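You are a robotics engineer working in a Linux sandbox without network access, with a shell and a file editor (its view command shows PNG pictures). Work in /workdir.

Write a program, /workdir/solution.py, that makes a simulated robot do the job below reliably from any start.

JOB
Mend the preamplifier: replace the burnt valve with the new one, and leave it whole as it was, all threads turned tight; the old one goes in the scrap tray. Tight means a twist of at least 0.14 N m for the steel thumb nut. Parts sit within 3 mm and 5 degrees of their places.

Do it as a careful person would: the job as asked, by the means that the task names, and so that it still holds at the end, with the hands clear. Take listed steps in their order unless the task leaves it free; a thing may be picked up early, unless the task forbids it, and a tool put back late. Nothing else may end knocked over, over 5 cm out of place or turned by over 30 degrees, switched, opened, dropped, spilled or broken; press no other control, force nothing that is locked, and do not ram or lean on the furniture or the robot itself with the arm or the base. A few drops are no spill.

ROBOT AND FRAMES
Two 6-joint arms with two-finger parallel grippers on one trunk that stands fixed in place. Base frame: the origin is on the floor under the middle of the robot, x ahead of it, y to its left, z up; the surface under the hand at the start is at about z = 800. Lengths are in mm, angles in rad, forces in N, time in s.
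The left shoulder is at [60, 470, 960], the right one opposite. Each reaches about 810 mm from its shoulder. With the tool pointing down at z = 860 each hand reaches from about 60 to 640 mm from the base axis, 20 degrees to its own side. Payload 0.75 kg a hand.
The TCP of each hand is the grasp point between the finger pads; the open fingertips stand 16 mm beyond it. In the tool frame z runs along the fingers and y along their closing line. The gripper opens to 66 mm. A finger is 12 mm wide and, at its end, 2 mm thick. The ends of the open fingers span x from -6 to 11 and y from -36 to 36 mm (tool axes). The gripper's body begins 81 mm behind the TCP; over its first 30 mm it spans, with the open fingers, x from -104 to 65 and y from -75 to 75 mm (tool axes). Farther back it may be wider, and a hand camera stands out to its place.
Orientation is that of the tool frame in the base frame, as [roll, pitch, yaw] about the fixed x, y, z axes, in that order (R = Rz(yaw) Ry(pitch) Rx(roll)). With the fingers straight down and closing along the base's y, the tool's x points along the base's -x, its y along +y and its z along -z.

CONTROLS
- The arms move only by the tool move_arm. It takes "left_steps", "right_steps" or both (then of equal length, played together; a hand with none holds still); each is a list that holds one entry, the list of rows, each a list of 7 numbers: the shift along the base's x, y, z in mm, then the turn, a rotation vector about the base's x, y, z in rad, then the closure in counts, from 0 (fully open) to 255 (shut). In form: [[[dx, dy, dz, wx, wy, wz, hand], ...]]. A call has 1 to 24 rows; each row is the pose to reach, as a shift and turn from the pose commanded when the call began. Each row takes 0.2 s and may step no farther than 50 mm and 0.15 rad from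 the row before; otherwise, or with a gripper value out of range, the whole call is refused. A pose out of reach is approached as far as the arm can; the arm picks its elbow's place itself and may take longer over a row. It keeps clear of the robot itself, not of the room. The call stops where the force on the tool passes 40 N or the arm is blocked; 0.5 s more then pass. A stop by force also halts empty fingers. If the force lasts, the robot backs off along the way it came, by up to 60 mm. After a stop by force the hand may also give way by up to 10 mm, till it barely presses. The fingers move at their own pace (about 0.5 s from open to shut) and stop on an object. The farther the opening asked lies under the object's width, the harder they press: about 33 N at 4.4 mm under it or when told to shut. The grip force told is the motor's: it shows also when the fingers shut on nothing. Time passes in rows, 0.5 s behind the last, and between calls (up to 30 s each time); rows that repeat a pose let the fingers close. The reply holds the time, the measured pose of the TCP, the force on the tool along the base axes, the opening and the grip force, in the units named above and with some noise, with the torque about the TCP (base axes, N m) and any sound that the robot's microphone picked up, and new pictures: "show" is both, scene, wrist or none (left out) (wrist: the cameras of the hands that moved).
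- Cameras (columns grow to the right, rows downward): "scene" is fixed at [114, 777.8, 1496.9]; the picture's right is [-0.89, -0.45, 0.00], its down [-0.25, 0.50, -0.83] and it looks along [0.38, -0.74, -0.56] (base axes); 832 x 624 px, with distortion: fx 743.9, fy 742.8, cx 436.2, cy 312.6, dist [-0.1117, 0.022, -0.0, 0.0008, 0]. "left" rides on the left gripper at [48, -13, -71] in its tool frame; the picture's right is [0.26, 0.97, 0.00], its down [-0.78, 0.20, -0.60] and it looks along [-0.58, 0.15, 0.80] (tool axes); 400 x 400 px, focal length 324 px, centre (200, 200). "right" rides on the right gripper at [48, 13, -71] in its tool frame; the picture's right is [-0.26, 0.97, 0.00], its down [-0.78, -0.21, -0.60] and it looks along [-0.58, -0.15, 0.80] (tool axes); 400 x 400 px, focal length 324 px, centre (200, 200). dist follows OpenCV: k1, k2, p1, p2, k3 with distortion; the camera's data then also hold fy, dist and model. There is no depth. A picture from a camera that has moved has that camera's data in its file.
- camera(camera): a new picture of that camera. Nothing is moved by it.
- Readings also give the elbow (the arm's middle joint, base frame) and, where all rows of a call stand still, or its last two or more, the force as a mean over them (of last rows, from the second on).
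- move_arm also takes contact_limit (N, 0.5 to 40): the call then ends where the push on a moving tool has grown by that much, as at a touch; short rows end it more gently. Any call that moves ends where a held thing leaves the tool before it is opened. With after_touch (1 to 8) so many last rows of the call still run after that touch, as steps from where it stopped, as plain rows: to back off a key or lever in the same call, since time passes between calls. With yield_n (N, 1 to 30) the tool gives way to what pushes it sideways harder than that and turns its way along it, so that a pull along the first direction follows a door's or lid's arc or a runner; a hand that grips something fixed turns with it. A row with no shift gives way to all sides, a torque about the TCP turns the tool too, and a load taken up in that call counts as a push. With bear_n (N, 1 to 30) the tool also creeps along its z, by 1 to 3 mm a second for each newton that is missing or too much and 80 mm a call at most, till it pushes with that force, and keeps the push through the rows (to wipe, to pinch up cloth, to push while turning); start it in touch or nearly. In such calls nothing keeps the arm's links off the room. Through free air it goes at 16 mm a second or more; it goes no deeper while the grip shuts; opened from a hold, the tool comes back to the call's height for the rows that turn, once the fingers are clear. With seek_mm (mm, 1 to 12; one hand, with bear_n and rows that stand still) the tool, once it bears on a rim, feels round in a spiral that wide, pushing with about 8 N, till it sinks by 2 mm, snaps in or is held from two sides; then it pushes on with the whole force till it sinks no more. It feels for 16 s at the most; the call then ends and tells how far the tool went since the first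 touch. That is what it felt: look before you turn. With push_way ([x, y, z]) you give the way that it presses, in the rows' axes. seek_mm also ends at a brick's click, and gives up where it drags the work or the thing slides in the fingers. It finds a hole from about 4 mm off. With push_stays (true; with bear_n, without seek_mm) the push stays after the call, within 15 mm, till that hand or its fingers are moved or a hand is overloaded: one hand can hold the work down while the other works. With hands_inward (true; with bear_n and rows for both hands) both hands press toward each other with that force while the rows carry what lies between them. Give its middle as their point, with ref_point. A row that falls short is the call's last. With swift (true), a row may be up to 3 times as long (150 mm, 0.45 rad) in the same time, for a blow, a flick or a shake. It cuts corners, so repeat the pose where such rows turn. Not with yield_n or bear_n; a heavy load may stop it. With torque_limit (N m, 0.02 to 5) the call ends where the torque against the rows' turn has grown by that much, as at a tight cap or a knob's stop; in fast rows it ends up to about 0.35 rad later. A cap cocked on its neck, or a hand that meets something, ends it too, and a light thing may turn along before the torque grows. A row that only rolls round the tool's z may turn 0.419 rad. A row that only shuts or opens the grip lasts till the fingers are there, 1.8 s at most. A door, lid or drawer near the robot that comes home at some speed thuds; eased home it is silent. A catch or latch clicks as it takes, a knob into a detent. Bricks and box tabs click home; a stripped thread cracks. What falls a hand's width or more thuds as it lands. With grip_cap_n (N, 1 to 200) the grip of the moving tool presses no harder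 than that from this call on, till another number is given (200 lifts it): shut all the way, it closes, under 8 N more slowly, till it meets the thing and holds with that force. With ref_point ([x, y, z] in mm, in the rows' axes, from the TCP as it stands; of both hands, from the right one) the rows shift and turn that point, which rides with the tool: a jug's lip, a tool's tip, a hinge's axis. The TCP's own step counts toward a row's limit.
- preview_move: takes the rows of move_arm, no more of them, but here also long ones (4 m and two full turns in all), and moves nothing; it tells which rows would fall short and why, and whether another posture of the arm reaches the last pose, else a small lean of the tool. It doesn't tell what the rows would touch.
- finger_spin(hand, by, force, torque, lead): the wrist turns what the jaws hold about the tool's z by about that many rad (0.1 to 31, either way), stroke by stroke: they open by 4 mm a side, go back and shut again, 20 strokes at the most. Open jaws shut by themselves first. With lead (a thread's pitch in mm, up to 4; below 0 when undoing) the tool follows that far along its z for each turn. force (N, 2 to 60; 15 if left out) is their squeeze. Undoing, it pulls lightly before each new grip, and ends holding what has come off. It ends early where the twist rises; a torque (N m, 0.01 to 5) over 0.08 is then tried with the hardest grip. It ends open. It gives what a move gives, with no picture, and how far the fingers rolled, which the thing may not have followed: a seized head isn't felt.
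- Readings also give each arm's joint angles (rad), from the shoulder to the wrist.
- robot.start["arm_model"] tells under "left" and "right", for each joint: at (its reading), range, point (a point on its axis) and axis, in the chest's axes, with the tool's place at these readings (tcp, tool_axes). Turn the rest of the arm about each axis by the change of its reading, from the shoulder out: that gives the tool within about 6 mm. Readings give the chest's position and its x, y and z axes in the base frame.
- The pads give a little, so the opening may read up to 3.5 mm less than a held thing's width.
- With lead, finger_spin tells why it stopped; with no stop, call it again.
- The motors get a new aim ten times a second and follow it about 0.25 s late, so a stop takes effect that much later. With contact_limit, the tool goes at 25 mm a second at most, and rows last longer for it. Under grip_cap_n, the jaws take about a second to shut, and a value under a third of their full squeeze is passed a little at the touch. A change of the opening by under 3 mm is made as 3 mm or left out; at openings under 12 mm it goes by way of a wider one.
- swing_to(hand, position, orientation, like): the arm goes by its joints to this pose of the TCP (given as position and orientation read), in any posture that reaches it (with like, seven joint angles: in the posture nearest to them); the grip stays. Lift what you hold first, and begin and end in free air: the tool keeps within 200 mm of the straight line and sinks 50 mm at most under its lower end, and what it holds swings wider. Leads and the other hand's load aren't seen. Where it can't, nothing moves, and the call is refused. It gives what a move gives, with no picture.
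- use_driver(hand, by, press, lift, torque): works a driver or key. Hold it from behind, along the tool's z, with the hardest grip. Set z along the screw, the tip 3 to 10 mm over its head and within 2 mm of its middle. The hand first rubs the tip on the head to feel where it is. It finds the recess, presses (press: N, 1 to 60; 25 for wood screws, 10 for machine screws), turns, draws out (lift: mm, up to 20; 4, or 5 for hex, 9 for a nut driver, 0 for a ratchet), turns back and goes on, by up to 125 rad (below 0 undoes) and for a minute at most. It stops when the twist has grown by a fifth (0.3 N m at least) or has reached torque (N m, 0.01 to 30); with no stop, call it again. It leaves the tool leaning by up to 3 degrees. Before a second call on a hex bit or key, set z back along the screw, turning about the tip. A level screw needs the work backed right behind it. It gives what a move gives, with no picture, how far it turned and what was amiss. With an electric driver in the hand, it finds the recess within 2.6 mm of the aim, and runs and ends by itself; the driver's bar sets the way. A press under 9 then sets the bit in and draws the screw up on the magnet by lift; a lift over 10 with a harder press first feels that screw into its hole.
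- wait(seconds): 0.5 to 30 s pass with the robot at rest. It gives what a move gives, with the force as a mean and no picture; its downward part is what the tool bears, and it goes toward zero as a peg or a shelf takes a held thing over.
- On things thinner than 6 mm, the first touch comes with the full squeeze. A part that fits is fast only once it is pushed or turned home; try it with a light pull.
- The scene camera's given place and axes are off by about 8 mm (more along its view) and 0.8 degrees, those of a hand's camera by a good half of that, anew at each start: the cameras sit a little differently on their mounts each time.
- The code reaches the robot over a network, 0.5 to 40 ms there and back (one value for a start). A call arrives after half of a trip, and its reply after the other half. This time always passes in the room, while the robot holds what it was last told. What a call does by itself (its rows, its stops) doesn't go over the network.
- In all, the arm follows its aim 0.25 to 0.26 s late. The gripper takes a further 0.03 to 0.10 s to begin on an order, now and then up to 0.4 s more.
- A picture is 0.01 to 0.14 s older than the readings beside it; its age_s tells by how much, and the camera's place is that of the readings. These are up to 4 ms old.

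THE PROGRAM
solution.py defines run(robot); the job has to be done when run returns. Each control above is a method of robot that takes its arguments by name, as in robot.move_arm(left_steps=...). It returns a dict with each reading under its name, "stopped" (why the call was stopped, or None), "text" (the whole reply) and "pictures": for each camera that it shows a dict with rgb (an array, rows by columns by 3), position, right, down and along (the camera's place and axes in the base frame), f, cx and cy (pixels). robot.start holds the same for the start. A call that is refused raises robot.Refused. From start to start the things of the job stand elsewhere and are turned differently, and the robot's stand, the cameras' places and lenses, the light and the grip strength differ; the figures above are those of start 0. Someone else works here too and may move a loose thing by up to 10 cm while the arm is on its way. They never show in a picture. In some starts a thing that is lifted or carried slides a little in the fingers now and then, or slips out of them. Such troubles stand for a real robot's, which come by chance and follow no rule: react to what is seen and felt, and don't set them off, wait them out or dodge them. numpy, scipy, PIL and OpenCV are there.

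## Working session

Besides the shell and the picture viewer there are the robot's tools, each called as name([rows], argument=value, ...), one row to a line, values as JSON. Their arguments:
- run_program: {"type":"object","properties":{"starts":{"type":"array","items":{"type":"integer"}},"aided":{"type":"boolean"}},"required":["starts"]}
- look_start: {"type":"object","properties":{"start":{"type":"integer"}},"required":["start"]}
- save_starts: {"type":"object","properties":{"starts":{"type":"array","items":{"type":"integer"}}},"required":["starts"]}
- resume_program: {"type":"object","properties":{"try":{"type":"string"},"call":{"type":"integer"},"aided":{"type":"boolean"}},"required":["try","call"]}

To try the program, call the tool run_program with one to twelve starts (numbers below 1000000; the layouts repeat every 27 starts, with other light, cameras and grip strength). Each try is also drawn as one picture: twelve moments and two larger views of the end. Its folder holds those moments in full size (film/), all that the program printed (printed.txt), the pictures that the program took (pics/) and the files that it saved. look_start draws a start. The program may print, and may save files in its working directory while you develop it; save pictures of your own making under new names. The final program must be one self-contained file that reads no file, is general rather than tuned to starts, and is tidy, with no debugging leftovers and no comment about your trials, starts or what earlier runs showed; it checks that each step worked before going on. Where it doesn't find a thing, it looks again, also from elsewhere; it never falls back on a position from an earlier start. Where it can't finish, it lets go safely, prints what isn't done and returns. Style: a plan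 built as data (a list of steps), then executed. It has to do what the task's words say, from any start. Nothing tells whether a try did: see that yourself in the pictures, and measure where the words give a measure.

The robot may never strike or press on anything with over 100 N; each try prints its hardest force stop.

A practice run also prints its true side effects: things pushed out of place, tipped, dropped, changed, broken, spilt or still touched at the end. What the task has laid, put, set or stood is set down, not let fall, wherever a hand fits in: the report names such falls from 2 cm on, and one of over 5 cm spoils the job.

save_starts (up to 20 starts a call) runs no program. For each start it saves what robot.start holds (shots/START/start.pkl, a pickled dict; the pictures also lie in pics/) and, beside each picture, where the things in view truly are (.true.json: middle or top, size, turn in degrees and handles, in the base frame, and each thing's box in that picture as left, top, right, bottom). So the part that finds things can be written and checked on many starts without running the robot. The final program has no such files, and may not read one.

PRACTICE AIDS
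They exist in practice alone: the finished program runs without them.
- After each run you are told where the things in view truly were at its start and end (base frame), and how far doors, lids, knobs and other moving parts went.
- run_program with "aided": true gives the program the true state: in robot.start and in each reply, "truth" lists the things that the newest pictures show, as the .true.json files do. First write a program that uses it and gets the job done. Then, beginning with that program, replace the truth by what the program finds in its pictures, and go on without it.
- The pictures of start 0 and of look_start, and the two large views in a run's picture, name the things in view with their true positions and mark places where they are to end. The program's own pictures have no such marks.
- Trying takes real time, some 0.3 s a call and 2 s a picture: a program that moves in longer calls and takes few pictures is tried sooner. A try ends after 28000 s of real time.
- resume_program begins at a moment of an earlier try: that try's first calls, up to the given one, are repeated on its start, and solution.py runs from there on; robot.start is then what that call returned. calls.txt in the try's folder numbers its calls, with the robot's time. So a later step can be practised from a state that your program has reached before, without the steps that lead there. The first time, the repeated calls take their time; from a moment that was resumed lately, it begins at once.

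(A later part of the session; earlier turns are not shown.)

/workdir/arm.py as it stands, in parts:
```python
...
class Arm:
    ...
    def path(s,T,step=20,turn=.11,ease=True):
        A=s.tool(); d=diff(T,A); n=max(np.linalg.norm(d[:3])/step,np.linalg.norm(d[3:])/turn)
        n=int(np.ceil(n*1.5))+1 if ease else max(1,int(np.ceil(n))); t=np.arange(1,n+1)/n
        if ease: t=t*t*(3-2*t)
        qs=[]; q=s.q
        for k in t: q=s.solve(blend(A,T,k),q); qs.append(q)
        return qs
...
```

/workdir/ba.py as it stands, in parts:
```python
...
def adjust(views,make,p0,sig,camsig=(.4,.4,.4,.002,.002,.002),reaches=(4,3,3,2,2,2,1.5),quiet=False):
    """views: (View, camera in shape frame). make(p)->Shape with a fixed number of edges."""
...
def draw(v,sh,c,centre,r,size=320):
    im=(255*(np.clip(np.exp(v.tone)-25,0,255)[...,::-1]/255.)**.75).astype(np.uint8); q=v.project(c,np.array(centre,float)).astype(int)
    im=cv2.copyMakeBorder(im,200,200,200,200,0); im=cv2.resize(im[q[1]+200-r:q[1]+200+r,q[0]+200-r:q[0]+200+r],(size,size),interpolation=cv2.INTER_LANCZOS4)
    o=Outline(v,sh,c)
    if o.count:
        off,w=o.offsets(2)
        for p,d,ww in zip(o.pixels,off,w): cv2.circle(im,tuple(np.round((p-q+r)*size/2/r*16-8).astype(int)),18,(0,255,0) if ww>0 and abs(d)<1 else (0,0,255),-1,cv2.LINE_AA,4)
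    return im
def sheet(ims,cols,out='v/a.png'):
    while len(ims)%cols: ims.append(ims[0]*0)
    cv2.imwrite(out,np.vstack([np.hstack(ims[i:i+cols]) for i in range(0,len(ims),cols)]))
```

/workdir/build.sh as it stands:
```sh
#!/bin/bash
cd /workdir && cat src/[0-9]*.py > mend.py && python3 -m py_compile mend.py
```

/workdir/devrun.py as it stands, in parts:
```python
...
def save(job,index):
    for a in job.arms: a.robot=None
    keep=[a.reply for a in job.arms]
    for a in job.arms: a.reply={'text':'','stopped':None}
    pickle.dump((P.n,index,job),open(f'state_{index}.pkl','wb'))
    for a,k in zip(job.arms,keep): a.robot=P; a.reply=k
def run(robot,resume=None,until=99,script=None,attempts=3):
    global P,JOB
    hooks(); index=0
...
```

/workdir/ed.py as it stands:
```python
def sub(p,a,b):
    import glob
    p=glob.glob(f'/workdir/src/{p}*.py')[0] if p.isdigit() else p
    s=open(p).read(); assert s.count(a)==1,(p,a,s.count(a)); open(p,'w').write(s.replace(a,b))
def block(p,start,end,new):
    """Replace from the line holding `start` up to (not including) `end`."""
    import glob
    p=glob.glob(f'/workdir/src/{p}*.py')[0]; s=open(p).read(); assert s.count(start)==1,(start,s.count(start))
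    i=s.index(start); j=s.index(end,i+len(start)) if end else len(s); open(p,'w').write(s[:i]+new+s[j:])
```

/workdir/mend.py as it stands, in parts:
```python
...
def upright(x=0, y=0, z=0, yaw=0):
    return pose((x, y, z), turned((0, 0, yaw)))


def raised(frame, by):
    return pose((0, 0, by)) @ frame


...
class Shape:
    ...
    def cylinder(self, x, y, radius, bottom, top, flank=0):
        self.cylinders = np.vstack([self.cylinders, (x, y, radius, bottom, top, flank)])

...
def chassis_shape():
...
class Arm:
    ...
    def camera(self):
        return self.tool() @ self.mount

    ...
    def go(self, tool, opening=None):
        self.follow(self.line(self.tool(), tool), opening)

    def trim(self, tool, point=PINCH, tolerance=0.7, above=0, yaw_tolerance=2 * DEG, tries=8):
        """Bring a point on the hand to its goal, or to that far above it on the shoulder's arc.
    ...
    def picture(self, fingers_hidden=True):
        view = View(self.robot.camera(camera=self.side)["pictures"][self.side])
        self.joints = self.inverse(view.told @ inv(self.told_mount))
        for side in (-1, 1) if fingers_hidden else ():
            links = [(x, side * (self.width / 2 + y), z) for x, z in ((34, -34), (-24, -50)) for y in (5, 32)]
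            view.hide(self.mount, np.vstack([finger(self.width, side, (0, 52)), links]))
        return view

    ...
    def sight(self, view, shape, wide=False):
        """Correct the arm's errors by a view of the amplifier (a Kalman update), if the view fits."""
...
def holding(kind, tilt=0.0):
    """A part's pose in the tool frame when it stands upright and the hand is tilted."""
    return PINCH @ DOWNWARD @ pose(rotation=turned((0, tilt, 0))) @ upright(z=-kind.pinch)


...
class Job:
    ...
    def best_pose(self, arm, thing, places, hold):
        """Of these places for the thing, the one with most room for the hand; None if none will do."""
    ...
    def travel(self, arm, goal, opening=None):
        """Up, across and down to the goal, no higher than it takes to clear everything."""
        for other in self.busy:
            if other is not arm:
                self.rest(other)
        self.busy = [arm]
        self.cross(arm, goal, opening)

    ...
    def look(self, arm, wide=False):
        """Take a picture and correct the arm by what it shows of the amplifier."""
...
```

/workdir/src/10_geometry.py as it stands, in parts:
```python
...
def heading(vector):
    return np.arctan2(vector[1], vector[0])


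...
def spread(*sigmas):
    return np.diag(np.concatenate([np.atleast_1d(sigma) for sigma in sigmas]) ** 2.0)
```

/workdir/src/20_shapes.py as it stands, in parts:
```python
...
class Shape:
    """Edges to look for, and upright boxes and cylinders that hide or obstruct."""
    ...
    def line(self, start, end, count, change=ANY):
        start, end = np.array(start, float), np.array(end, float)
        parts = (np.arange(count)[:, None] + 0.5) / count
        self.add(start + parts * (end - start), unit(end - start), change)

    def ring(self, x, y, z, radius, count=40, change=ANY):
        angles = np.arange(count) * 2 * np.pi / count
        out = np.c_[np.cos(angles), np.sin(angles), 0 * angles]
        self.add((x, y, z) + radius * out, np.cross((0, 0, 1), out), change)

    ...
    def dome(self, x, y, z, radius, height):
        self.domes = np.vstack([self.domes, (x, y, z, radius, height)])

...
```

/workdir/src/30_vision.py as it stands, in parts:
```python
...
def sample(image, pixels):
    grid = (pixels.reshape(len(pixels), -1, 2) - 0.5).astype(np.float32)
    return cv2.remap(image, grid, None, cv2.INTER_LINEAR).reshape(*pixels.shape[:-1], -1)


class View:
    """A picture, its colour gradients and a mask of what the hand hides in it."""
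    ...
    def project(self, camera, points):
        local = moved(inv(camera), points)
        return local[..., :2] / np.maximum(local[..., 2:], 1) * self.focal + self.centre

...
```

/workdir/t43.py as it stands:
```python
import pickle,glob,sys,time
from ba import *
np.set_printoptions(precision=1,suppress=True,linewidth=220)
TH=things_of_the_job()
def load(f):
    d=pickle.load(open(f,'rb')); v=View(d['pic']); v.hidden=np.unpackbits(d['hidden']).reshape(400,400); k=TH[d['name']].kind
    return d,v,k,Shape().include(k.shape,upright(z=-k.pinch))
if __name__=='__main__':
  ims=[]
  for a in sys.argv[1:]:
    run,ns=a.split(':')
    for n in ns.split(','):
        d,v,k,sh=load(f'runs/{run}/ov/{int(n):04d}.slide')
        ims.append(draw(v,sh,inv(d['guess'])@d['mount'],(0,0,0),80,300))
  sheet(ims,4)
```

```bash
cd /workdir; cat > t50.py <<'E'
from t43 import *
ims=[]
for a in sys.argv[1:]:
    run,n=a.split(':'); d,v,k,sh=load(f'runs/{run}/ov/{int(n):04d}.slide')
    im=(255*(d['pic']['rgb'][...,::-1]/255.)**.7).astype(np.uint8); q=v.project(inv(d['guess'])@d['mount'],np.zeros(3)).astype(int)
    im=cv2.resize(im[q[1]-90:q[1]+130,q[0]-65:q[0]+65],None,fx=3.2,fy=3.2,interpolation=cv2.INTER_LANCZOS4); ims.append(im)
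sheet(ims,3)
E
python3 t50.py 030_start6:301 030_start24:294 030_start13:341
```

```text
(no output)
```

View /workdir/v/a.png

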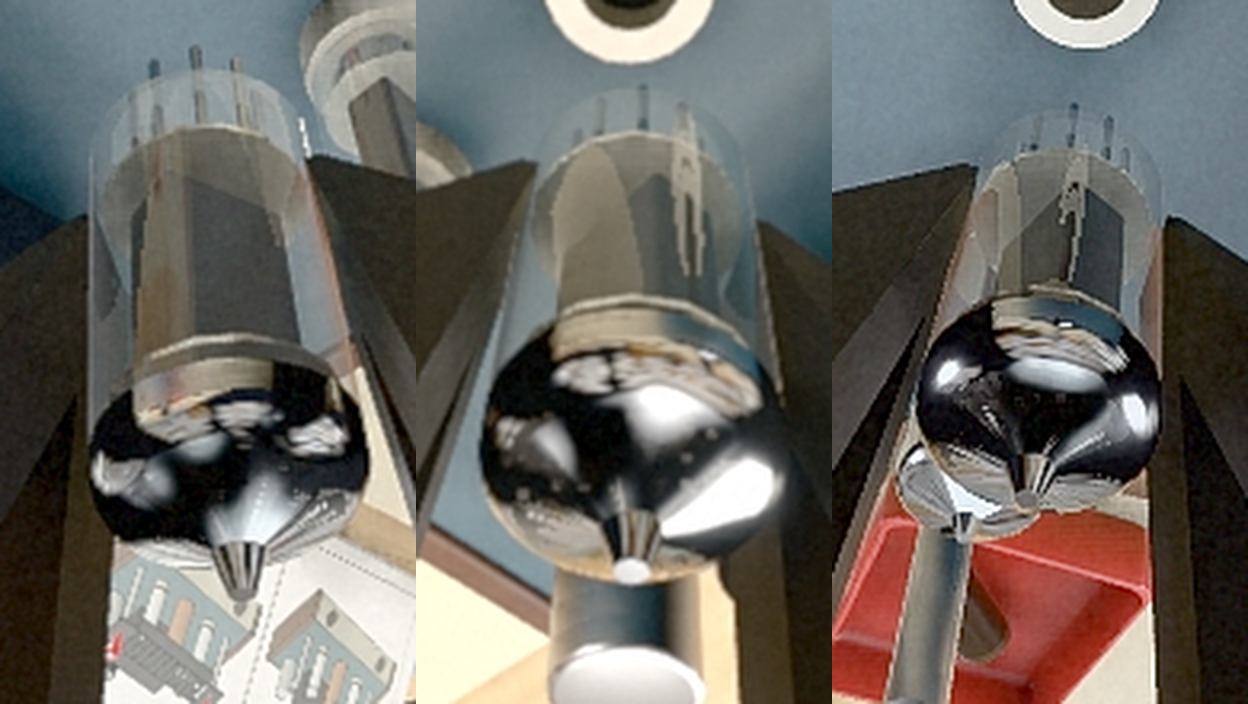

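```bash
cd /workdir; ls runs/0{29,30,31,32}_*/state_{7,8,9,10}.pkl 2>/dev/null; grep -H "STEP [6789]" runs/0{29,30}_*/trace.txt; grep -H "STEP 5" runs/030_*/trace.txt
```

```text
runs/029_start0/state_7.pkl
runs/029_start0/state_8.pkl
runs/029_start0/state_9.pkl
runs/029_start24/state_7.pkl
runs/029_start6/state_7.pkl
runs/029_start6/state_8.pkl
runs/029_start6/state_9.pkl
runs/030_start13/state_7.pkl
runs/030_start13/state_8.pkl
runs/030_start13/state_9.pkl
runs/030_start24/state_7.pkl
runs/030_start6/state_7.pkl
runs/030_start6/state_8.pkl
runs/030_start6/state_9.pkl
runs/029_start0/trace.txt: 337   522 STEP 6 put_on new valve
runs/029_start0/trace.txt: 367   567 STEP 7 put_on can
runs/029_start0/trace.txt: 422   635 STEP 8 put_on guard
runs/029_start0/trace.txt: 448   671 STEP 9 put_on left nut
runs/029_start24/trace.txt: 316   506 STEP 6 put_on new valve
runs/029_start24/trace.txt: 354   558 STEP 7 put_on can
runs/029_start6/trace.txt: 317   510 STEP 6 put_on new valve
runs/029_start6/trace.txt: 352   552 STEP 7 put_on can
runs/029_start6/trace.txt: 384   598 STEP 8 put_on guard
runs/029_start6/trace.txt: 429   655 STEP 9 put_on left nut
runs/030_start13/trace.txt: 318   499 STEP 6 put_on new valve
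runs/030_start13/trace.txt: 562   795 STEP 7 put_on can
runs/030_start13/trace.txt: 660   915 STEP 8 put_on guard
runs/030_start13/trace.txt: 703   976 STEP 9 put_on left nut
runs/030_start19/trace.txt: 268   444 STEP 6 put_on new valve
runs/030_start24/trace.txt: 276   455 STEP 6 put_on new valve
runs/030_start24/trace.txt: 310   503 STEP 7 put_on can
runs/030_start6/trace.txt: 286   470 STEP 6 put_on new valve
runs/030_start6/trace.txt: 319   510 STEP 7 put_on can
runs/030_start6/trace.txt: 348   552 STEP 8 put_on guard
runs/030_start6/trace.txt: 371   585 STEP 9 put_on left nut
runs/030_start13/trace.txt: 262   418 STEP 5 scrap burnt valve
runs/030_start19/trace.txt: 215   367 STEP 5 scrap burnt valve
runs/030_start24/trace.txt: 225   380 STEP 5 scrap burnt valve
runs/030_start6/trace.txt: 233   395 STEP 5 scrap burnt valve
```

```bash
cd /workdir; cat > cal.py <<'E'
import mend as M, numpy as np, devrun
def script(job):
    t=job.things['new valve']; arm=job.left
    for yaw,tilt in ((-60,0),(60,0),(-120,0),(120,0),(-20,0),(30,12)):
        hold=M.holding(t.kind,tilt*M.DEG); place=job.best_pose(arm,t,[M.upright(0,0,862,(yaw+d)*M.DEG) for d in (0,10,-10)],hold)
        if place is None: continue
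        tool=place@M.inv(hold)
        for rise,op in ((75,66),(42,44),(15,32),(3,32)):
            job.travel(arm,M.raised(tool,rise),op)
            if rise==42: arm.trim(M.raised(tool,rise),tolerance=1.2,tries=2)
            job.look(arm)
        arm.go(M.raised(tool,75))
E
cat > solution.py <<'E'
import sys; sys.path.insert(0,'/workdir')
def run(robot):
    import devrun,cal
    devrun.run(robot,resume=('030_start6',7),script=cal.script)
E
./build.sh
```

```text
(no output)
```

resume_program(try="030_start6", call=319, aided=true)

```text
start 6: the program ran to its end; ended at 527 s after 10 calls; force stops 0; side effects: none; picture: runs/033_start6/film.png
truly, at the start (base frame, mm): valve guard middle [390.0, 65.0, 933.0], turned -90.0 degrees; tall valve middle [390.0, 115.0, 898.0], turned -90.0 degrees; tall valve middle [390.0, 15.0, 898.0], turned -90.0 degrees; new valve middle [310.0, -145.0, 846.0], turned 90.0 degrees; screening can middle [390.0, 65.0, 891.0], turned -90.0 degrees; steel thumb nut middle [390.0, 155.0, 949.0], turned -90.0 degrees; steel thumb nut middle [390.0, -25.0, 949.0], turned -90.0 degrees; burnt valve middle [390.0, 65.0, 889.0], turned -90.0 degrees; scrap tray top [405.0, -128.0, 819.0], turned -164.0 degrees; preamplifier chassis middle [414.0, 65.0, 884.0], turned -90.0 degrees; repair board middle [380.0, 95.0, 813.0], turned -90.0 degrees; scrap tray middle [405.0, -128.0, 828.0], turned -164.0 degrees; preamplifier leaflet middle [647.0, 217.0, 933.0], turned -93.0 degrees
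truly, at the end (base frame, mm): valve guard middle [395.0, 317.0, 823.0], turned -88.0 degrees; tall valve middle [386.0, 118.0, 898.0], turned -88.0 degrees; tall valve middle [389.0, 18.0, 898.0], turned -88.0 degrees; new valve middle [388.0, 68.0, 889.0], turned 106.0 degrees; screening can middle [281.0, 314.0, 845.0], turned -74.0 degrees; steel thumb nut middle [281.0, 255.0, 822.0], turned -74.0 degrees; steel thumb nut middle [282.0, 74.0, 822.0], turned 24.0 degrees; preamplifier chassis middle [412.0, 69.0, 884.0], turned -88.0 degrees; repair board middle [380.0, 95.0, 813.0], turned -90.0 degrees; preamplifier leaflet middle [647.0, 217.0, 933.0], turned -93.0 degrees; map sheet middle [350.0, -630.0, 800.0], its own corners [[455.0, -481.0, 800.0], [245.0, -481.0, 800.0], [245.0, -778.0, 800.0], [455.0, -778.0, 800.0]], 100% lying open
ne 11, in script
    job.look(arm)
    ~~~~~~~~^^^^^
  File "/workdir/mend.py", line 1067, in look
    raise Mishap("the amplifier is not where it was")
mend.Mishap: the amplifier is not where it was

calls 329 time 527.2 real 14
```

```bash
cd /workdir; head -30 runs/033_start6/trace.txt | cut -c1-200; ls runs/033_start6/ov
```

```text
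 323   523   sight left 0.67 313 [-0.1  0.5  0.2 -0.  -0.  -0. ] at [ -0.3  -0.8 969.4]
 325   525   sight left 0.55 246 [ 0.3 -0.3 -0.  -0.  -0.  -0.1] at [  0.6  -2.4 935.3]
 327   526   sight left 0.5 250 [-0.  -0.3 -0.3 -0.   0.  -0. ] at [ -0.1  -2.3 907.1]
 329   527   sight left 0.4 228 [0. 0. 0. 0. 0. 0.] at [  0.1  -2.  897.2]
 329   527   sight left 0.44 226 [0. 0. 0. 0. 0. 0.] at [  0.1  -2.  897.2]
 329   527 MISHAP the amplifier is not where it was
 329   527 Traceback (most recent call last):
  File "/workdir/devrun.py", line 123, in run
    if script: script(job); index=until=-1
               ~~~~~~^^^^^
  File "/workdir/cal.py", line 11, in script
    job.look(arm)
    ~~~~~~~~^^^^^
  File "/workdir/mend.py", line 1067, in look
    raise Mishap("the amplifier is not where it was")
mend.Mishap: the amplifier is not where it was

0323.amp
0323_amp.jpg
0325.amp
0325_amp.jpg
0327.amp
0327_amp.jpg
0329.amp
0329_amp.jpg
```

```bash
cd /workdir; python3 -c "
import cv2,numpy as np
cv2.imwrite('v/a.png',cv2.resize(np.hstack([cv2.imread(f'runs/033_start6/ov/{n}_amp.jpg') for n in ('0325','0329')]),None,fx=.8,fy=.8,interpolation=cv2.INTER_AREA))"
```

```text
(no output)
```

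View /workdir/v/a.png

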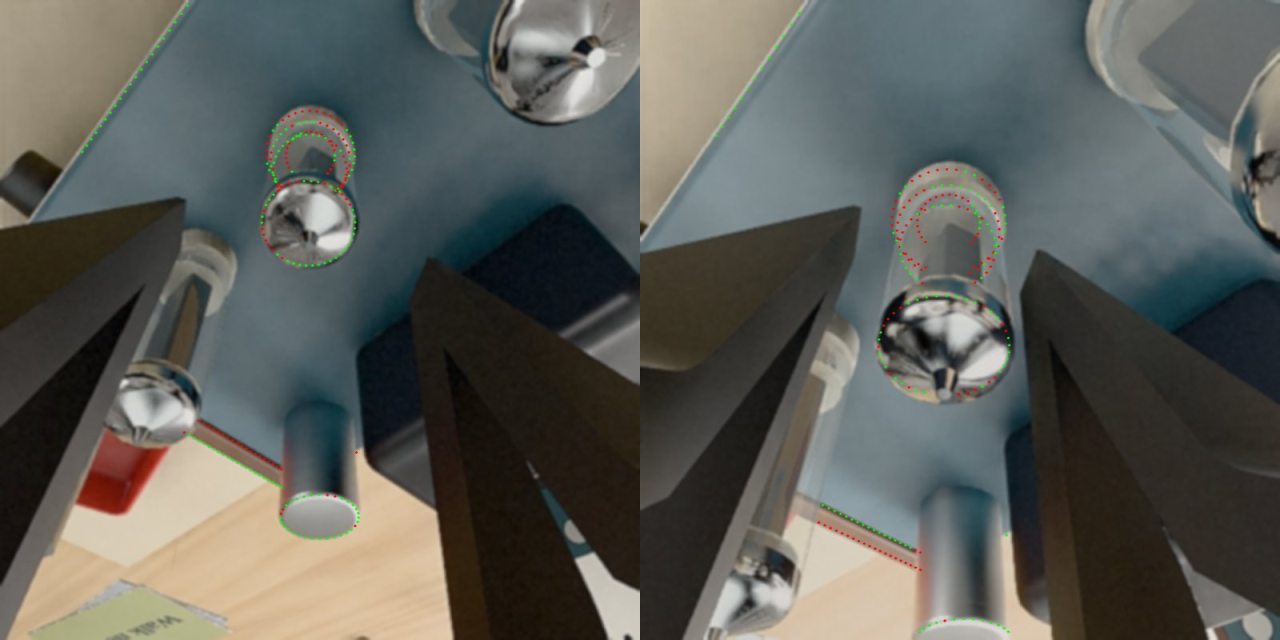

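```bash
cd /workdir; cat > cal.py <<'E'
import mend as M, numpy as np, devrun, pickle
def script(job):
    t=job.things['new valve']; arm=job.left; out=[]
    for yaw,tilt in ((-60,0),(60,0),(-120,0),(120,0),(-20,0),(30,12)):
        hold=M.holding(t.kind,tilt*M.DEG); place=job.best_pose(arm,t,[M.upright(0,0,862,(yaw+d)*M.DEG) for d in (0,10,-10)],hold)
        if place is None: continue
        tool=place@M.inv(hold)
        for rise,op in ((110,66),(70,66),(40,44),(15,32),(3,32)):
            job.travel(arm,M.raised(tool,rise),op)
            if rise==40: arm.trim(M.raised(tool,rise),tolerance=1.2,tries=2)
            v=arm.picture()
            if rise>50:
                sh=M.chassis_shape(); sh.cylinder(0,0,10.3,866,912); arm.sight(v,sh)
            out.append(dict(cam=arm.camera(),pic=devrun.P.last['pictures']['left'],hidden=np.packbits(v.hidden),rise=rise,yaw=yaw))
        arm.go(M.raised(tool,75))
    pickle.dump(out,open('cal.pkl','wb'))
E
```

```text
(no output)
```

resume_program(try="030_start6", call=319)

```text
start 6: the program ran to its end; ended at 594 s after 62 calls; force stops 0; side effects: none; picture: runs/034_start6/film.png
truly, at the start (base frame, mm): valve guard middle [390.0, 65.0, 933.0], turned -90.0 degrees; tall valve middle [390.0, 115.0, 898.0], turned -90.0 degrees; tall valve middle [390.0, 15.0, 898.0], turned -90.0 degrees; new valve middle [310.0, -145.0, 846.0], turned 90.0 degrees; screening can middle [390.0, 65.0, 891.0], turned -90.0 degrees; steel thumb nut middle [390.0, 155.0, 949.0], turned -90.0 degrees; steel thumb nut middle [390.0, -25.0, 949.0], turned -90.0 degrees; burnt valve middle [390.0, 65.0, 889.0], turned -90.0 degrees; scrap tray top [405.0, -128.0, 819.0], turned -164.0 degrees; preamplifier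 chassis middle [414.0, 65.0, 884.0], turned -90.0 degrees; repair board middle [380.0, 95.0, 813.0], turned -90.0 degrees; scrap tray middle [405.0, -128.0, 828.0], turned -164.0 degrees; preamplifier leaflet middle [647.0, 217.0, 933.0], turned -93.0 degrees
truly, at the end (base frame, mm): valve guard middle [395.0, 317.0, 823.0], turned -88.0 degrees; tall valve middle [386.0, 118.0, 898.0], turned -88.0 degrees; tall valve middle [389.0, 18.0, 898.0], turned -88.0 degrees; new valve middle [388.0, 68.0, 889.0], turned 106.0 degrees; screening can middle [281.0, 314.0, 845.0], turned -74.0 degrees; steel thumb nut middle [281.0, 255.0, 822.0], turned -74.0 degrees; steel thumb nut middle [282.0, 74.0, 822.0], turned 24.0 degrees; burnt valve middle [402.0, -131.0, 829.0], turned -106.0 degrees; scrap tray top [405.0, -128.0, 819.0], turned -164.0 degrees; preamplifier chassis middle [412.0, 69.0, 884.0], turned -88.0 degrees; repair board middle [380.0, 95.0, 813.0], turned -90.0 degrees; scrap tray middle [405.0, -128.0, 828.0], turned -164.0 degrees; preamplifier leaflet middle [647.0, 217.0, 933.0], turned -93.0 degrees; map sheet middle [350.0, -630.0, 800.0], its own corners [[455.0, -481.0, 800.0], [245.0, -481.0, 800.0], [245.0, -778.0, 800.0], [455.0, -778.0, 800.0]], 100% lying open
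DONE
calls 381 time 594.4 real 61
```

```bash
cd /workdir; sed -i 's/030_start6/030_start24/' solution.py
```

```text
(no output)
```

resume_program(try="030_start24", call=310)

```text
start 24: the program ran to its end; ended at 584 s after 65 calls; force stops 0; side effects: none; picture: runs/035_start24/film.png
truly, at the start (base frame, mm): valve guard middle [490.0, 215.0, 933.0], turned -90.0 degrees; tall valve middle [490.0, 265.0, 898.0], turned -90.0 degrees; tall valve middle [490.0, 165.0, 898.0], turned -90.0 degrees; new valve middle [410.0, 5.0, 846.0], turned 90.0 degrees; screening can middle [490.0, 215.0, 891.0], turned -90.0 degrees; steel thumb nut middle [490.0, 305.0, 949.0], turned -90.0 degrees; steel thumb nut middle [490.0, 125.0, 949.0], turned -90.0 degrees; scrap tray top [404.0, -85.0, 819.0], turned -28.0 degrees; preamplifier chassis middle [514.0, 215.0, 884.0], turned -90.0 degrees; repair board middle [480.0, 245.0, 813.0], turned -90.0 degrees; map sheet middle [450.0, -480.0, 800.0], its own corners [[555.0, -331.0, 800.0], [345.0, -331.0, 800.0], [345.0, -628.0, 800.0], [555.0, -628.0, 800.0]], 100% lying open; scrap tray middle [404.0, -85.0, 828.0], turned -28.0 degrees
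truly, at the end (base frame, mm): valve guard middle [512.0, 463.0, 823.0], turned -91.0 degrees; tall valve middle [489.0, 266.0, 898.0], turned -91.0 degrees; tall valve middle [487.0, 166.0, 898.0], turned -91.0 degrees; new valve middle [488.0, 216.0, 889.0], turned 91.0 degrees; screening can middle [392.0, 524.0, 845.0], turned -17.0 degrees; steel thumb nut middle [391.0, 404.0, 822.0], turned 37.0 degrees; steel thumb nut middle [390.0, 463.0, 822.0], turned 23.0 degrees; burnt valve middle [407.0, -84.0, 829.0], turned -48.0 degrees; scrap tray top [404.0, -85.0, 819.0], turned -28.0 degrees; preamplifier chassis middle [512.0, 215.0, 884.0], turned -91.0 degrees; repair board middle [480.0, 245.0, 813.0], turned -90.0 degrees; preamplifier leaflet middle [743.0, 382.0, 933.0], turned -88.0 degrees; scrap tray middle [404.0, -85.0, 828.0], turned -28.0 degrees; map sheet middle [450.0, -480.0, 800.0], its own corners [[555.0, -331.0, 800.0], [345.0, -331.0, 800.0], [345.0, -628.0, 800.0], [555.0, -628.0, 800.0]], 100% lying open
DONE
calls 375 time 583.8 real 67
```

```bash
cd /workdir; cat > t51.py <<'E'
import pickle
from ba import *
V=[]
for r in ('034_start6','035_start24'):
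    for d in pickle.load(open(f'runs/{r}/cal.pkl','rb')):
        v=View(d['pic']); v.hidden=np.unpackbits(d['hidden']).reshape(400,400); V.append((v,inv(upright(0,0,862))@d['cam'],d['rise'],d['yaw']))
if __name__=='__main__':
  print(len(V))
  ims=[]
  for v,c,rise,yaw in V:
    if rise==3:
        # plane through the axis, facing the camera
        a=heading(c[:2,3]); s=np.array([-np.sin(a),np.cos(a),0]); zs=np.arange(75,-15,-.15); rs=np.arange(-14,14,.15)
        P=zs[:,None,None]*np.array([0,0,1.])+rs[None,:,None]*s
        im=sample(np.exp(v.tone)-25,v.project(c,P)); im=(255*(np.clip(im,0,255)[...,::-1]/255)**.7).astype(np.uint8).copy()
        for z in range(0,70,10): cv2.line(im,(0,int((75-z)/.15)),(8,int((75-z)/.15)),(0,255,0))
        cv2.line(im,(93,0),(93,12),(0,0,255)); cv2.line(im,(93,590),(93,600),(0,0,255))
        ims.append(im); print(yaw,c[:3,3].round(1))
  sheet(ims[:3]+ims[6:10],7)
E
python3 t51.py
```

```text
50
-60 [-32.3  36.2 101.6]
60 [-14.1 -45.3 102.1]
-120 [  5.3  49.2 102.3]
120 [ 25.2 -39.6 103.6]
-20 [-47.6  -1.7 103. ]
-60 [-34.7  33.7  93.5]
60 [-12.9 -44.8  97.1]
-120 [ 3.4 46.1 96. ]
120 [ 24.3 -39.   96.9]
-20 [-47.2  -5.3  95.5]
```

View /workdir/v/a.png

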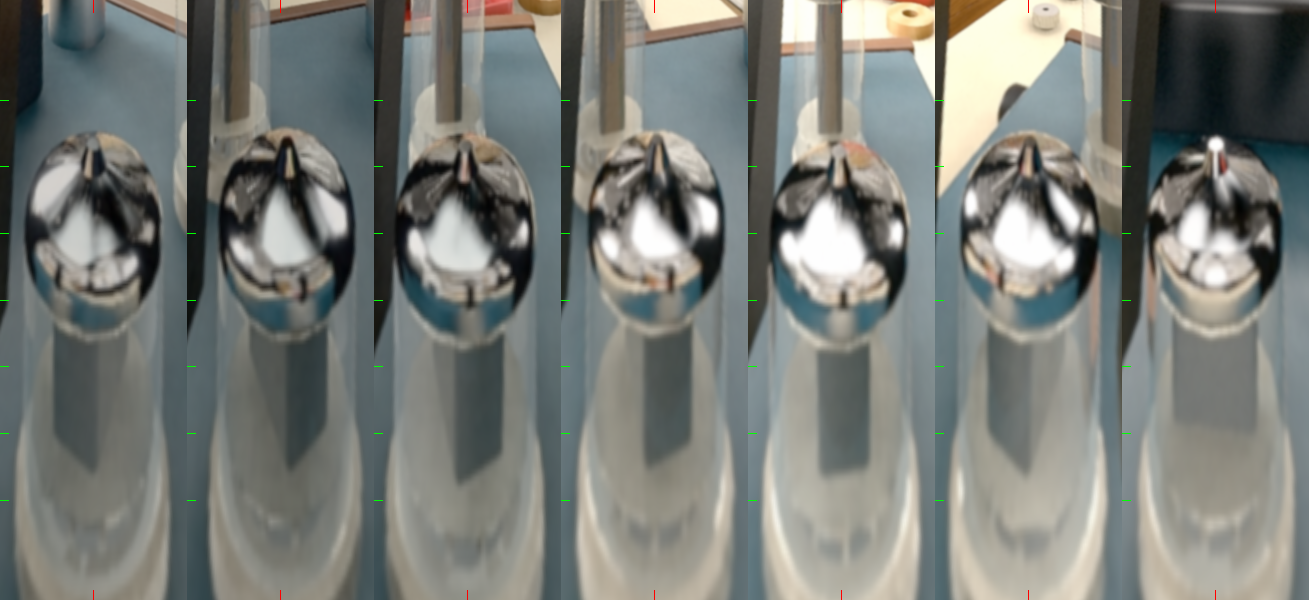

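```bash
cd /workdir; cat > t52.py <<'E'
from t51 import *
def make(p):
    s=Shape()
    s.ring(0,0,p['z2'],p['r2'],36)
    s.cylinder(0,0,p['R'],p['z1'],p['z0'],3); s.ring(0,0,p['z1'],p['R'],36)
    s.dome(0,0,p['z0'],p['R'],p['H'])
    s.cylinder(0,0,p['rp'],48,p['zp']); s.ring(0,0,p['zp'],p['rt'],10)
    s.cylinder(0,0,11.65,-3,p['zs']); s.ring(0,0,p['zs'],p['rs']); s.cylinder(0,0,8,10,40)
    return s
p0=dict(z2=36.5,r2=9.1,R=10.2,z1=39,z0=43,H=6,rp=1,zp=53,rt=1,zs=4.7,rs=11.65)
views=[(v,c) for v,c,r,y in V if r<50]
p,cams=adjust(views,make,p0,{'*':1.5,'rp':.001},reaches=(4,3,3,2,2,1.5,1.5))
sh=make(p)
sheet([draw(v,sh,c,(0,0,35),60,400) for (v,_),c in list(zip(views,cams))[2::5]],3)
E
python3 t52.py
```

```text
{'z2': (36.46, 0.39), 'r2': (8.66, 0.17), 'R': (10.09, 0.02), 'z1': (39.62, 0.17), 'z0': (43.15, 0.15), 'H': (6.57, 0.19), 'rp': (1.0, 0.0), 'zp': (53.1, 0.14), 'rt': (0.94, 0.03), 'zs': (6.02, 0.23), 'rs': (11.49, 0.03)}
support [0.58 0.65 0.43 0.49 0.46 0.24 0.79 0.75 0.7  0.73 0.7  0.66 0.61 0.42
 0.43 0.71 0.57 0.43 0.62 0.66 0.35 0.66 0.48 0.45 0.63 0.66 0.55 0.52
 0.6  0.44]
```

View /workdir/v/a.png

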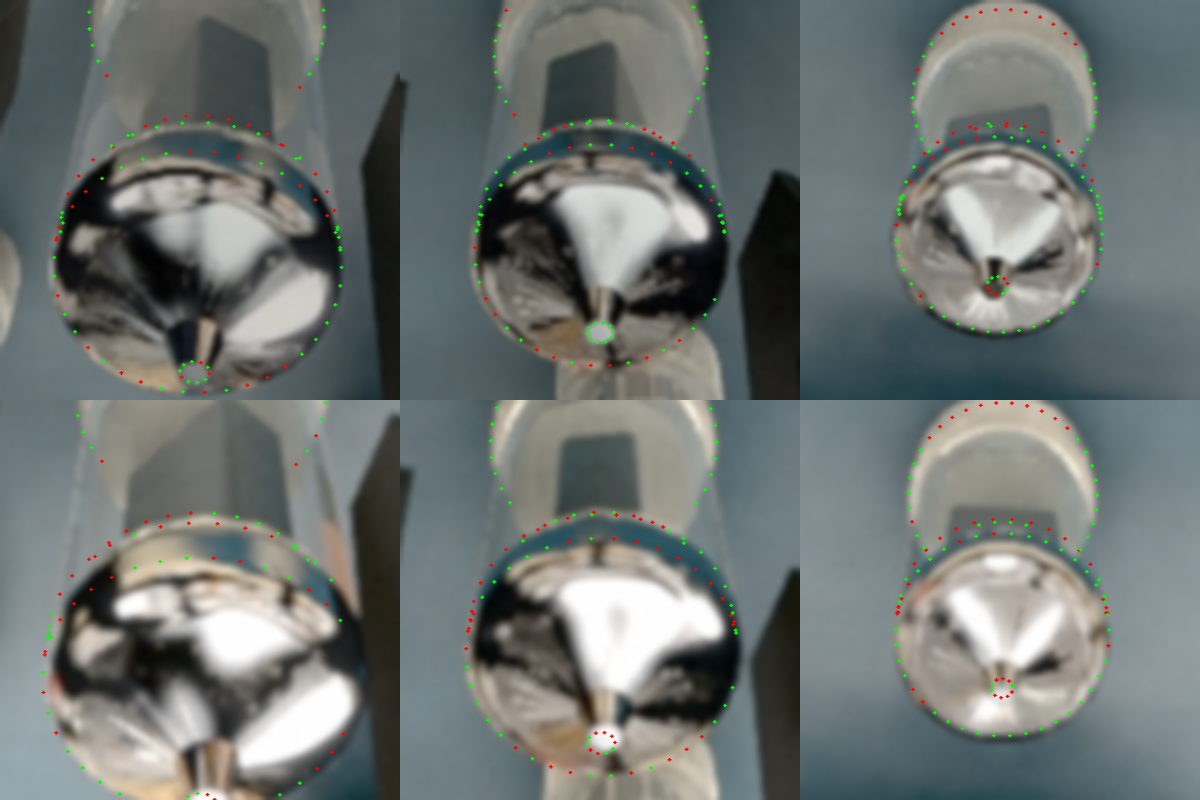

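```bash
cd /workdir; for r in 029_start0 029_start6 030_start6 030_start13; do echo == $r; sed -n '/STEP 9/,$p' runs/$r/trace.txt | grep -v sight | cut -c1-170 | head -12; done
```

```text
== 029_start0
 448   671 STEP 9 put_on left nut
 451   679   thing 0.5 85 [ 2.   3.3  0.3  0.  -0.   0. ]
 453   681   thing 0.79 84 [-0.5 -0.3  0.4  0.  -0.   0. ]
 455   683   trim [-0.2  1.5 -4.5 -0.3 -0.1 -0.1] -> [ 0.4 -0.9 -1.7 -0.7 -0.  -0.2] 2 False
 457   685   take left nut left pinch [-101.4  193.3  827.5] yaw 15 tilt 0 [ 0.5 -0.6  1. ] 31.0 [([342.0, 304.0, 822.0], 36.0, 0), ([343.0, 364.0, 822.0], 95.0, 0)]
 458   686   shut left nut left pinch [-101.3  193.6  827.5] yaw 15 tilt 0 [-0.5  1.6  0.2] 19.6 
 459   687   lift left nut left pinch [-102.3  193.6  847.8] yaw 15 tilt 0 [ 1.7 -1.  -8.2] 19.6 
 461   691   slide 0.31 48 [ 0. -0. -0.  0. -0. -0.] 0.68 51 [ 4.8 -0.2 -4.1  0.  -6.   0. ] [([445.0, 201.0, 1002.0], -13.0, 1), ([343.0, 364.0, 822.0], 95.0, 0)] est [4
 463   693   slide 0.60 51 [-0.  -0.1 -0.   0.  -0.   0. ] 0.48 47 [-3.2  0.   3.2  0.   5.9 -0. ] [([440.0, 204.0, 976.0], -13.0, 7), ([343.0, 364.0, 822.0], 95.0, 0)] e
 464   694   hover left nut left pinch [ -3.   92.3 974.8] yaw -36 tilt 6 [10.  -7.4 -0.7] 19.6 
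 466   696   trim [-0.6  0.4  6.1  0.3  0.  -0. ] -> [ 0.3  0.1  3.3  0.2 -0.3 -0. ] 2 True
 467   698   land 5.3 [0.5 0.2 8.2] [-1.1  0.1  6.8]
== 029_start6
 429   655 STEP 9 put_on left nut
 432   661   thing 0.72 84 [-3.8  0.1  0.3 -0.  -0.   0. ]
 434   662   thing 0.6 84 [-0.4  0.2 -0.   0.  -0.   0. ]
 435   664   trim [-3.5  0.9 -2.   0.2  0.2  0.2] -> [-0.7  0.4 -1.7  0.2  0.1  0.1] 1 True
 437   666   trim [-1.3  1.  -0.3  0.4  0.4  0.1] -> [-0.6  0.2 -0.1  0.2  0.2  0.1] 1 True
 438   667   take left nut left pinch [-98.  193.4 827.7] yaw -105 tilt 0 [-0.5  0.1  1.6] 31.1 [([285.0, 256.0, 822.0], -83.0, 0)]
 439   668   shut left nut left pinch [-97.7 193.2 827.6] yaw -105 tilt 0 [ 1.5 -1.   0.3] 19.3 
 440   669   lift left nut left pinch [-97.7 192.7 847.4] yaw -105 tilt 0 [ 0.8 -0.8 -7.6] 19.3 
 442   673   slide 0.15 47 [ 0. -0.  0. -0. -0.  0.] 0.62 47 [-1.7  0.2  3.  -0.   3.1  0. ] [([387.0, 157.0, 1002.0], -22.0, 1)] est [390.7 157.5 996.3]
 444   675   slide 0.51 47 [ 0.   0.1  0.  -0.  -0.  -0. ] 0.55 46 [ 1.6  0.1 -1.1  0.  -4.5 -0. ] [([387.0, 157.0, 970.0], -22.0, 3)] est [390.  158.8 967.7]
 445   676   hover left nut left pinch [  0.6  89.4 966.1] yaw -45 tilt 3 [-0.1  0.7  3. ] 19.3 
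 446   677   trim [-0.3  0.6  4.3  0.2  0.4 -0.1] -> [-0.2  0.3  4.2  0.2  0.4 -0.1] 1 True
== 030_start6
 371   585 STEP 9 put_on left nut
 374   591   thing 0.0 0 [ 0.  0.  0. -0.  0. -0.]
 374   591 MISHAP the left nut is not where it was
 379   600 MISHAP the left nut is nowhere to be seen
== 030_start13
 703   976 STEP 9 put_on left nut
 706   985   thing 0.0 0 [ 0. -0.  0. -0.  0.  0.]
 706   985 MISHAP the left nut is not where it was
 711   992 MISHAP the left nut is nowhere to be seen
```

```bash
cd /workdir; python3 - <<'E'
from ed import *
sub('devrun.py',"            a.robot=P\n        for t","            a.robot=P\n            if not hasattr(a,'extra_sag'): a.extra_sag,a.aim_doubt,a.friction=np.zeros(6),M.spread([1]*3,[.003]*3,[0.003]*6),np.full((2,6),.85)\n        for t")
E
cat > res.sh <<'E'
#!/bin/bash
# usage: res.sh run step [until] ; prints the call to resume at
cd /workdir; ./build.sh
cat > solution.py <<F
import sys; sys.path.insert(0,'/workdir')
def run(robot):
    import devrun
    devrun.run(robot,resume=('$1',$2),until=${3:-99},attempts=${4:-3})
F
grep "STEP $2 " runs/$1/trace.txt
E
chmod +x res.sh; ./res.sh 029_start0 9
```

```text
 448   671 STEP 9 put_on left nut
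```

resume_program(try="029_start0", call=448, aided=true)

```text
start 0: the program ran to its end; ended at 1049 s after 271 calls; force stops 0; side effects: none; picture: runs/036_start0/film.png
truly, at the start (base frame, mm): valve guard middle [440.0, 115.0, 933.0], turned -90.0 degrees; tall valve middle [440.0, 165.0, 898.0], turned -90.0 degrees; tall valve middle [440.0, 65.0, 898.0], turned -90.0 degrees; new valve middle [360.0, -95.0, 846.0], turned 90.0 degrees; screening can middle [440.0, 115.0, 891.0], turned -90.0 degrees; steel thumb nut middle [440.0, 205.0, 949.0], turned -90.0 degrees; steel thumb nut middle [440.0, 25.0, 949.0], turned -90.0 degrees; burnt valve middle [440.0, 115.0, 889.0], turned -90.0 degrees; scrap tray top [450.0, -124.0, 819.0], turned 130.0 degrees; preamplifier chassis middle [464.0, 115.0, 884.0], turned -90.0 degrees; scrap tray middle [450.0, -124.0, 828.0], turned 130.0 degrees; repair board middle [430.0, 145.0, 813.0], turned -90.0 degrees
truly, at the end (base frame, mm): valve guard middle [445.0, 113.0, 933.0], turned -89.0 degrees; tall valve middle [444.0, 162.0, 898.0], turned -89.0 degrees; tall valve middle [446.0, 62.0, 898.0], turned -89.0 degrees; new valve middle [445.0, 112.0, 889.0], turned 167.0 degrees; screening can middle [445.0, 112.0, 891.0], turned -92.0 degrees; steel thumb nut middle [443.0, 202.0, 949.0], turned -27.0 degrees; steel thumb nut middle [447.0, 22.0, 949.0], turned 52.0 degrees; burnt valve middle [445.0, -123.0, 829.0], turned 46.0 degrees; scrap tray top [450.0, -124.0, 819.0], turned 130.0 degrees; map sheet middle [400.0, -580.0, 800.0], its own corners [[505.0, -431.0, 800.0], [295.0, -431.0, 800.0], [295.0, -728.0, 800.0], [505.0, -728.0, 800.0]], 100% lying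 open
put_on right nut: stopped in row 7 (left hand): the held thing left the tool; the commanded pose is now the measured one
DONE
calls 719 time 1049.1 real 487
```

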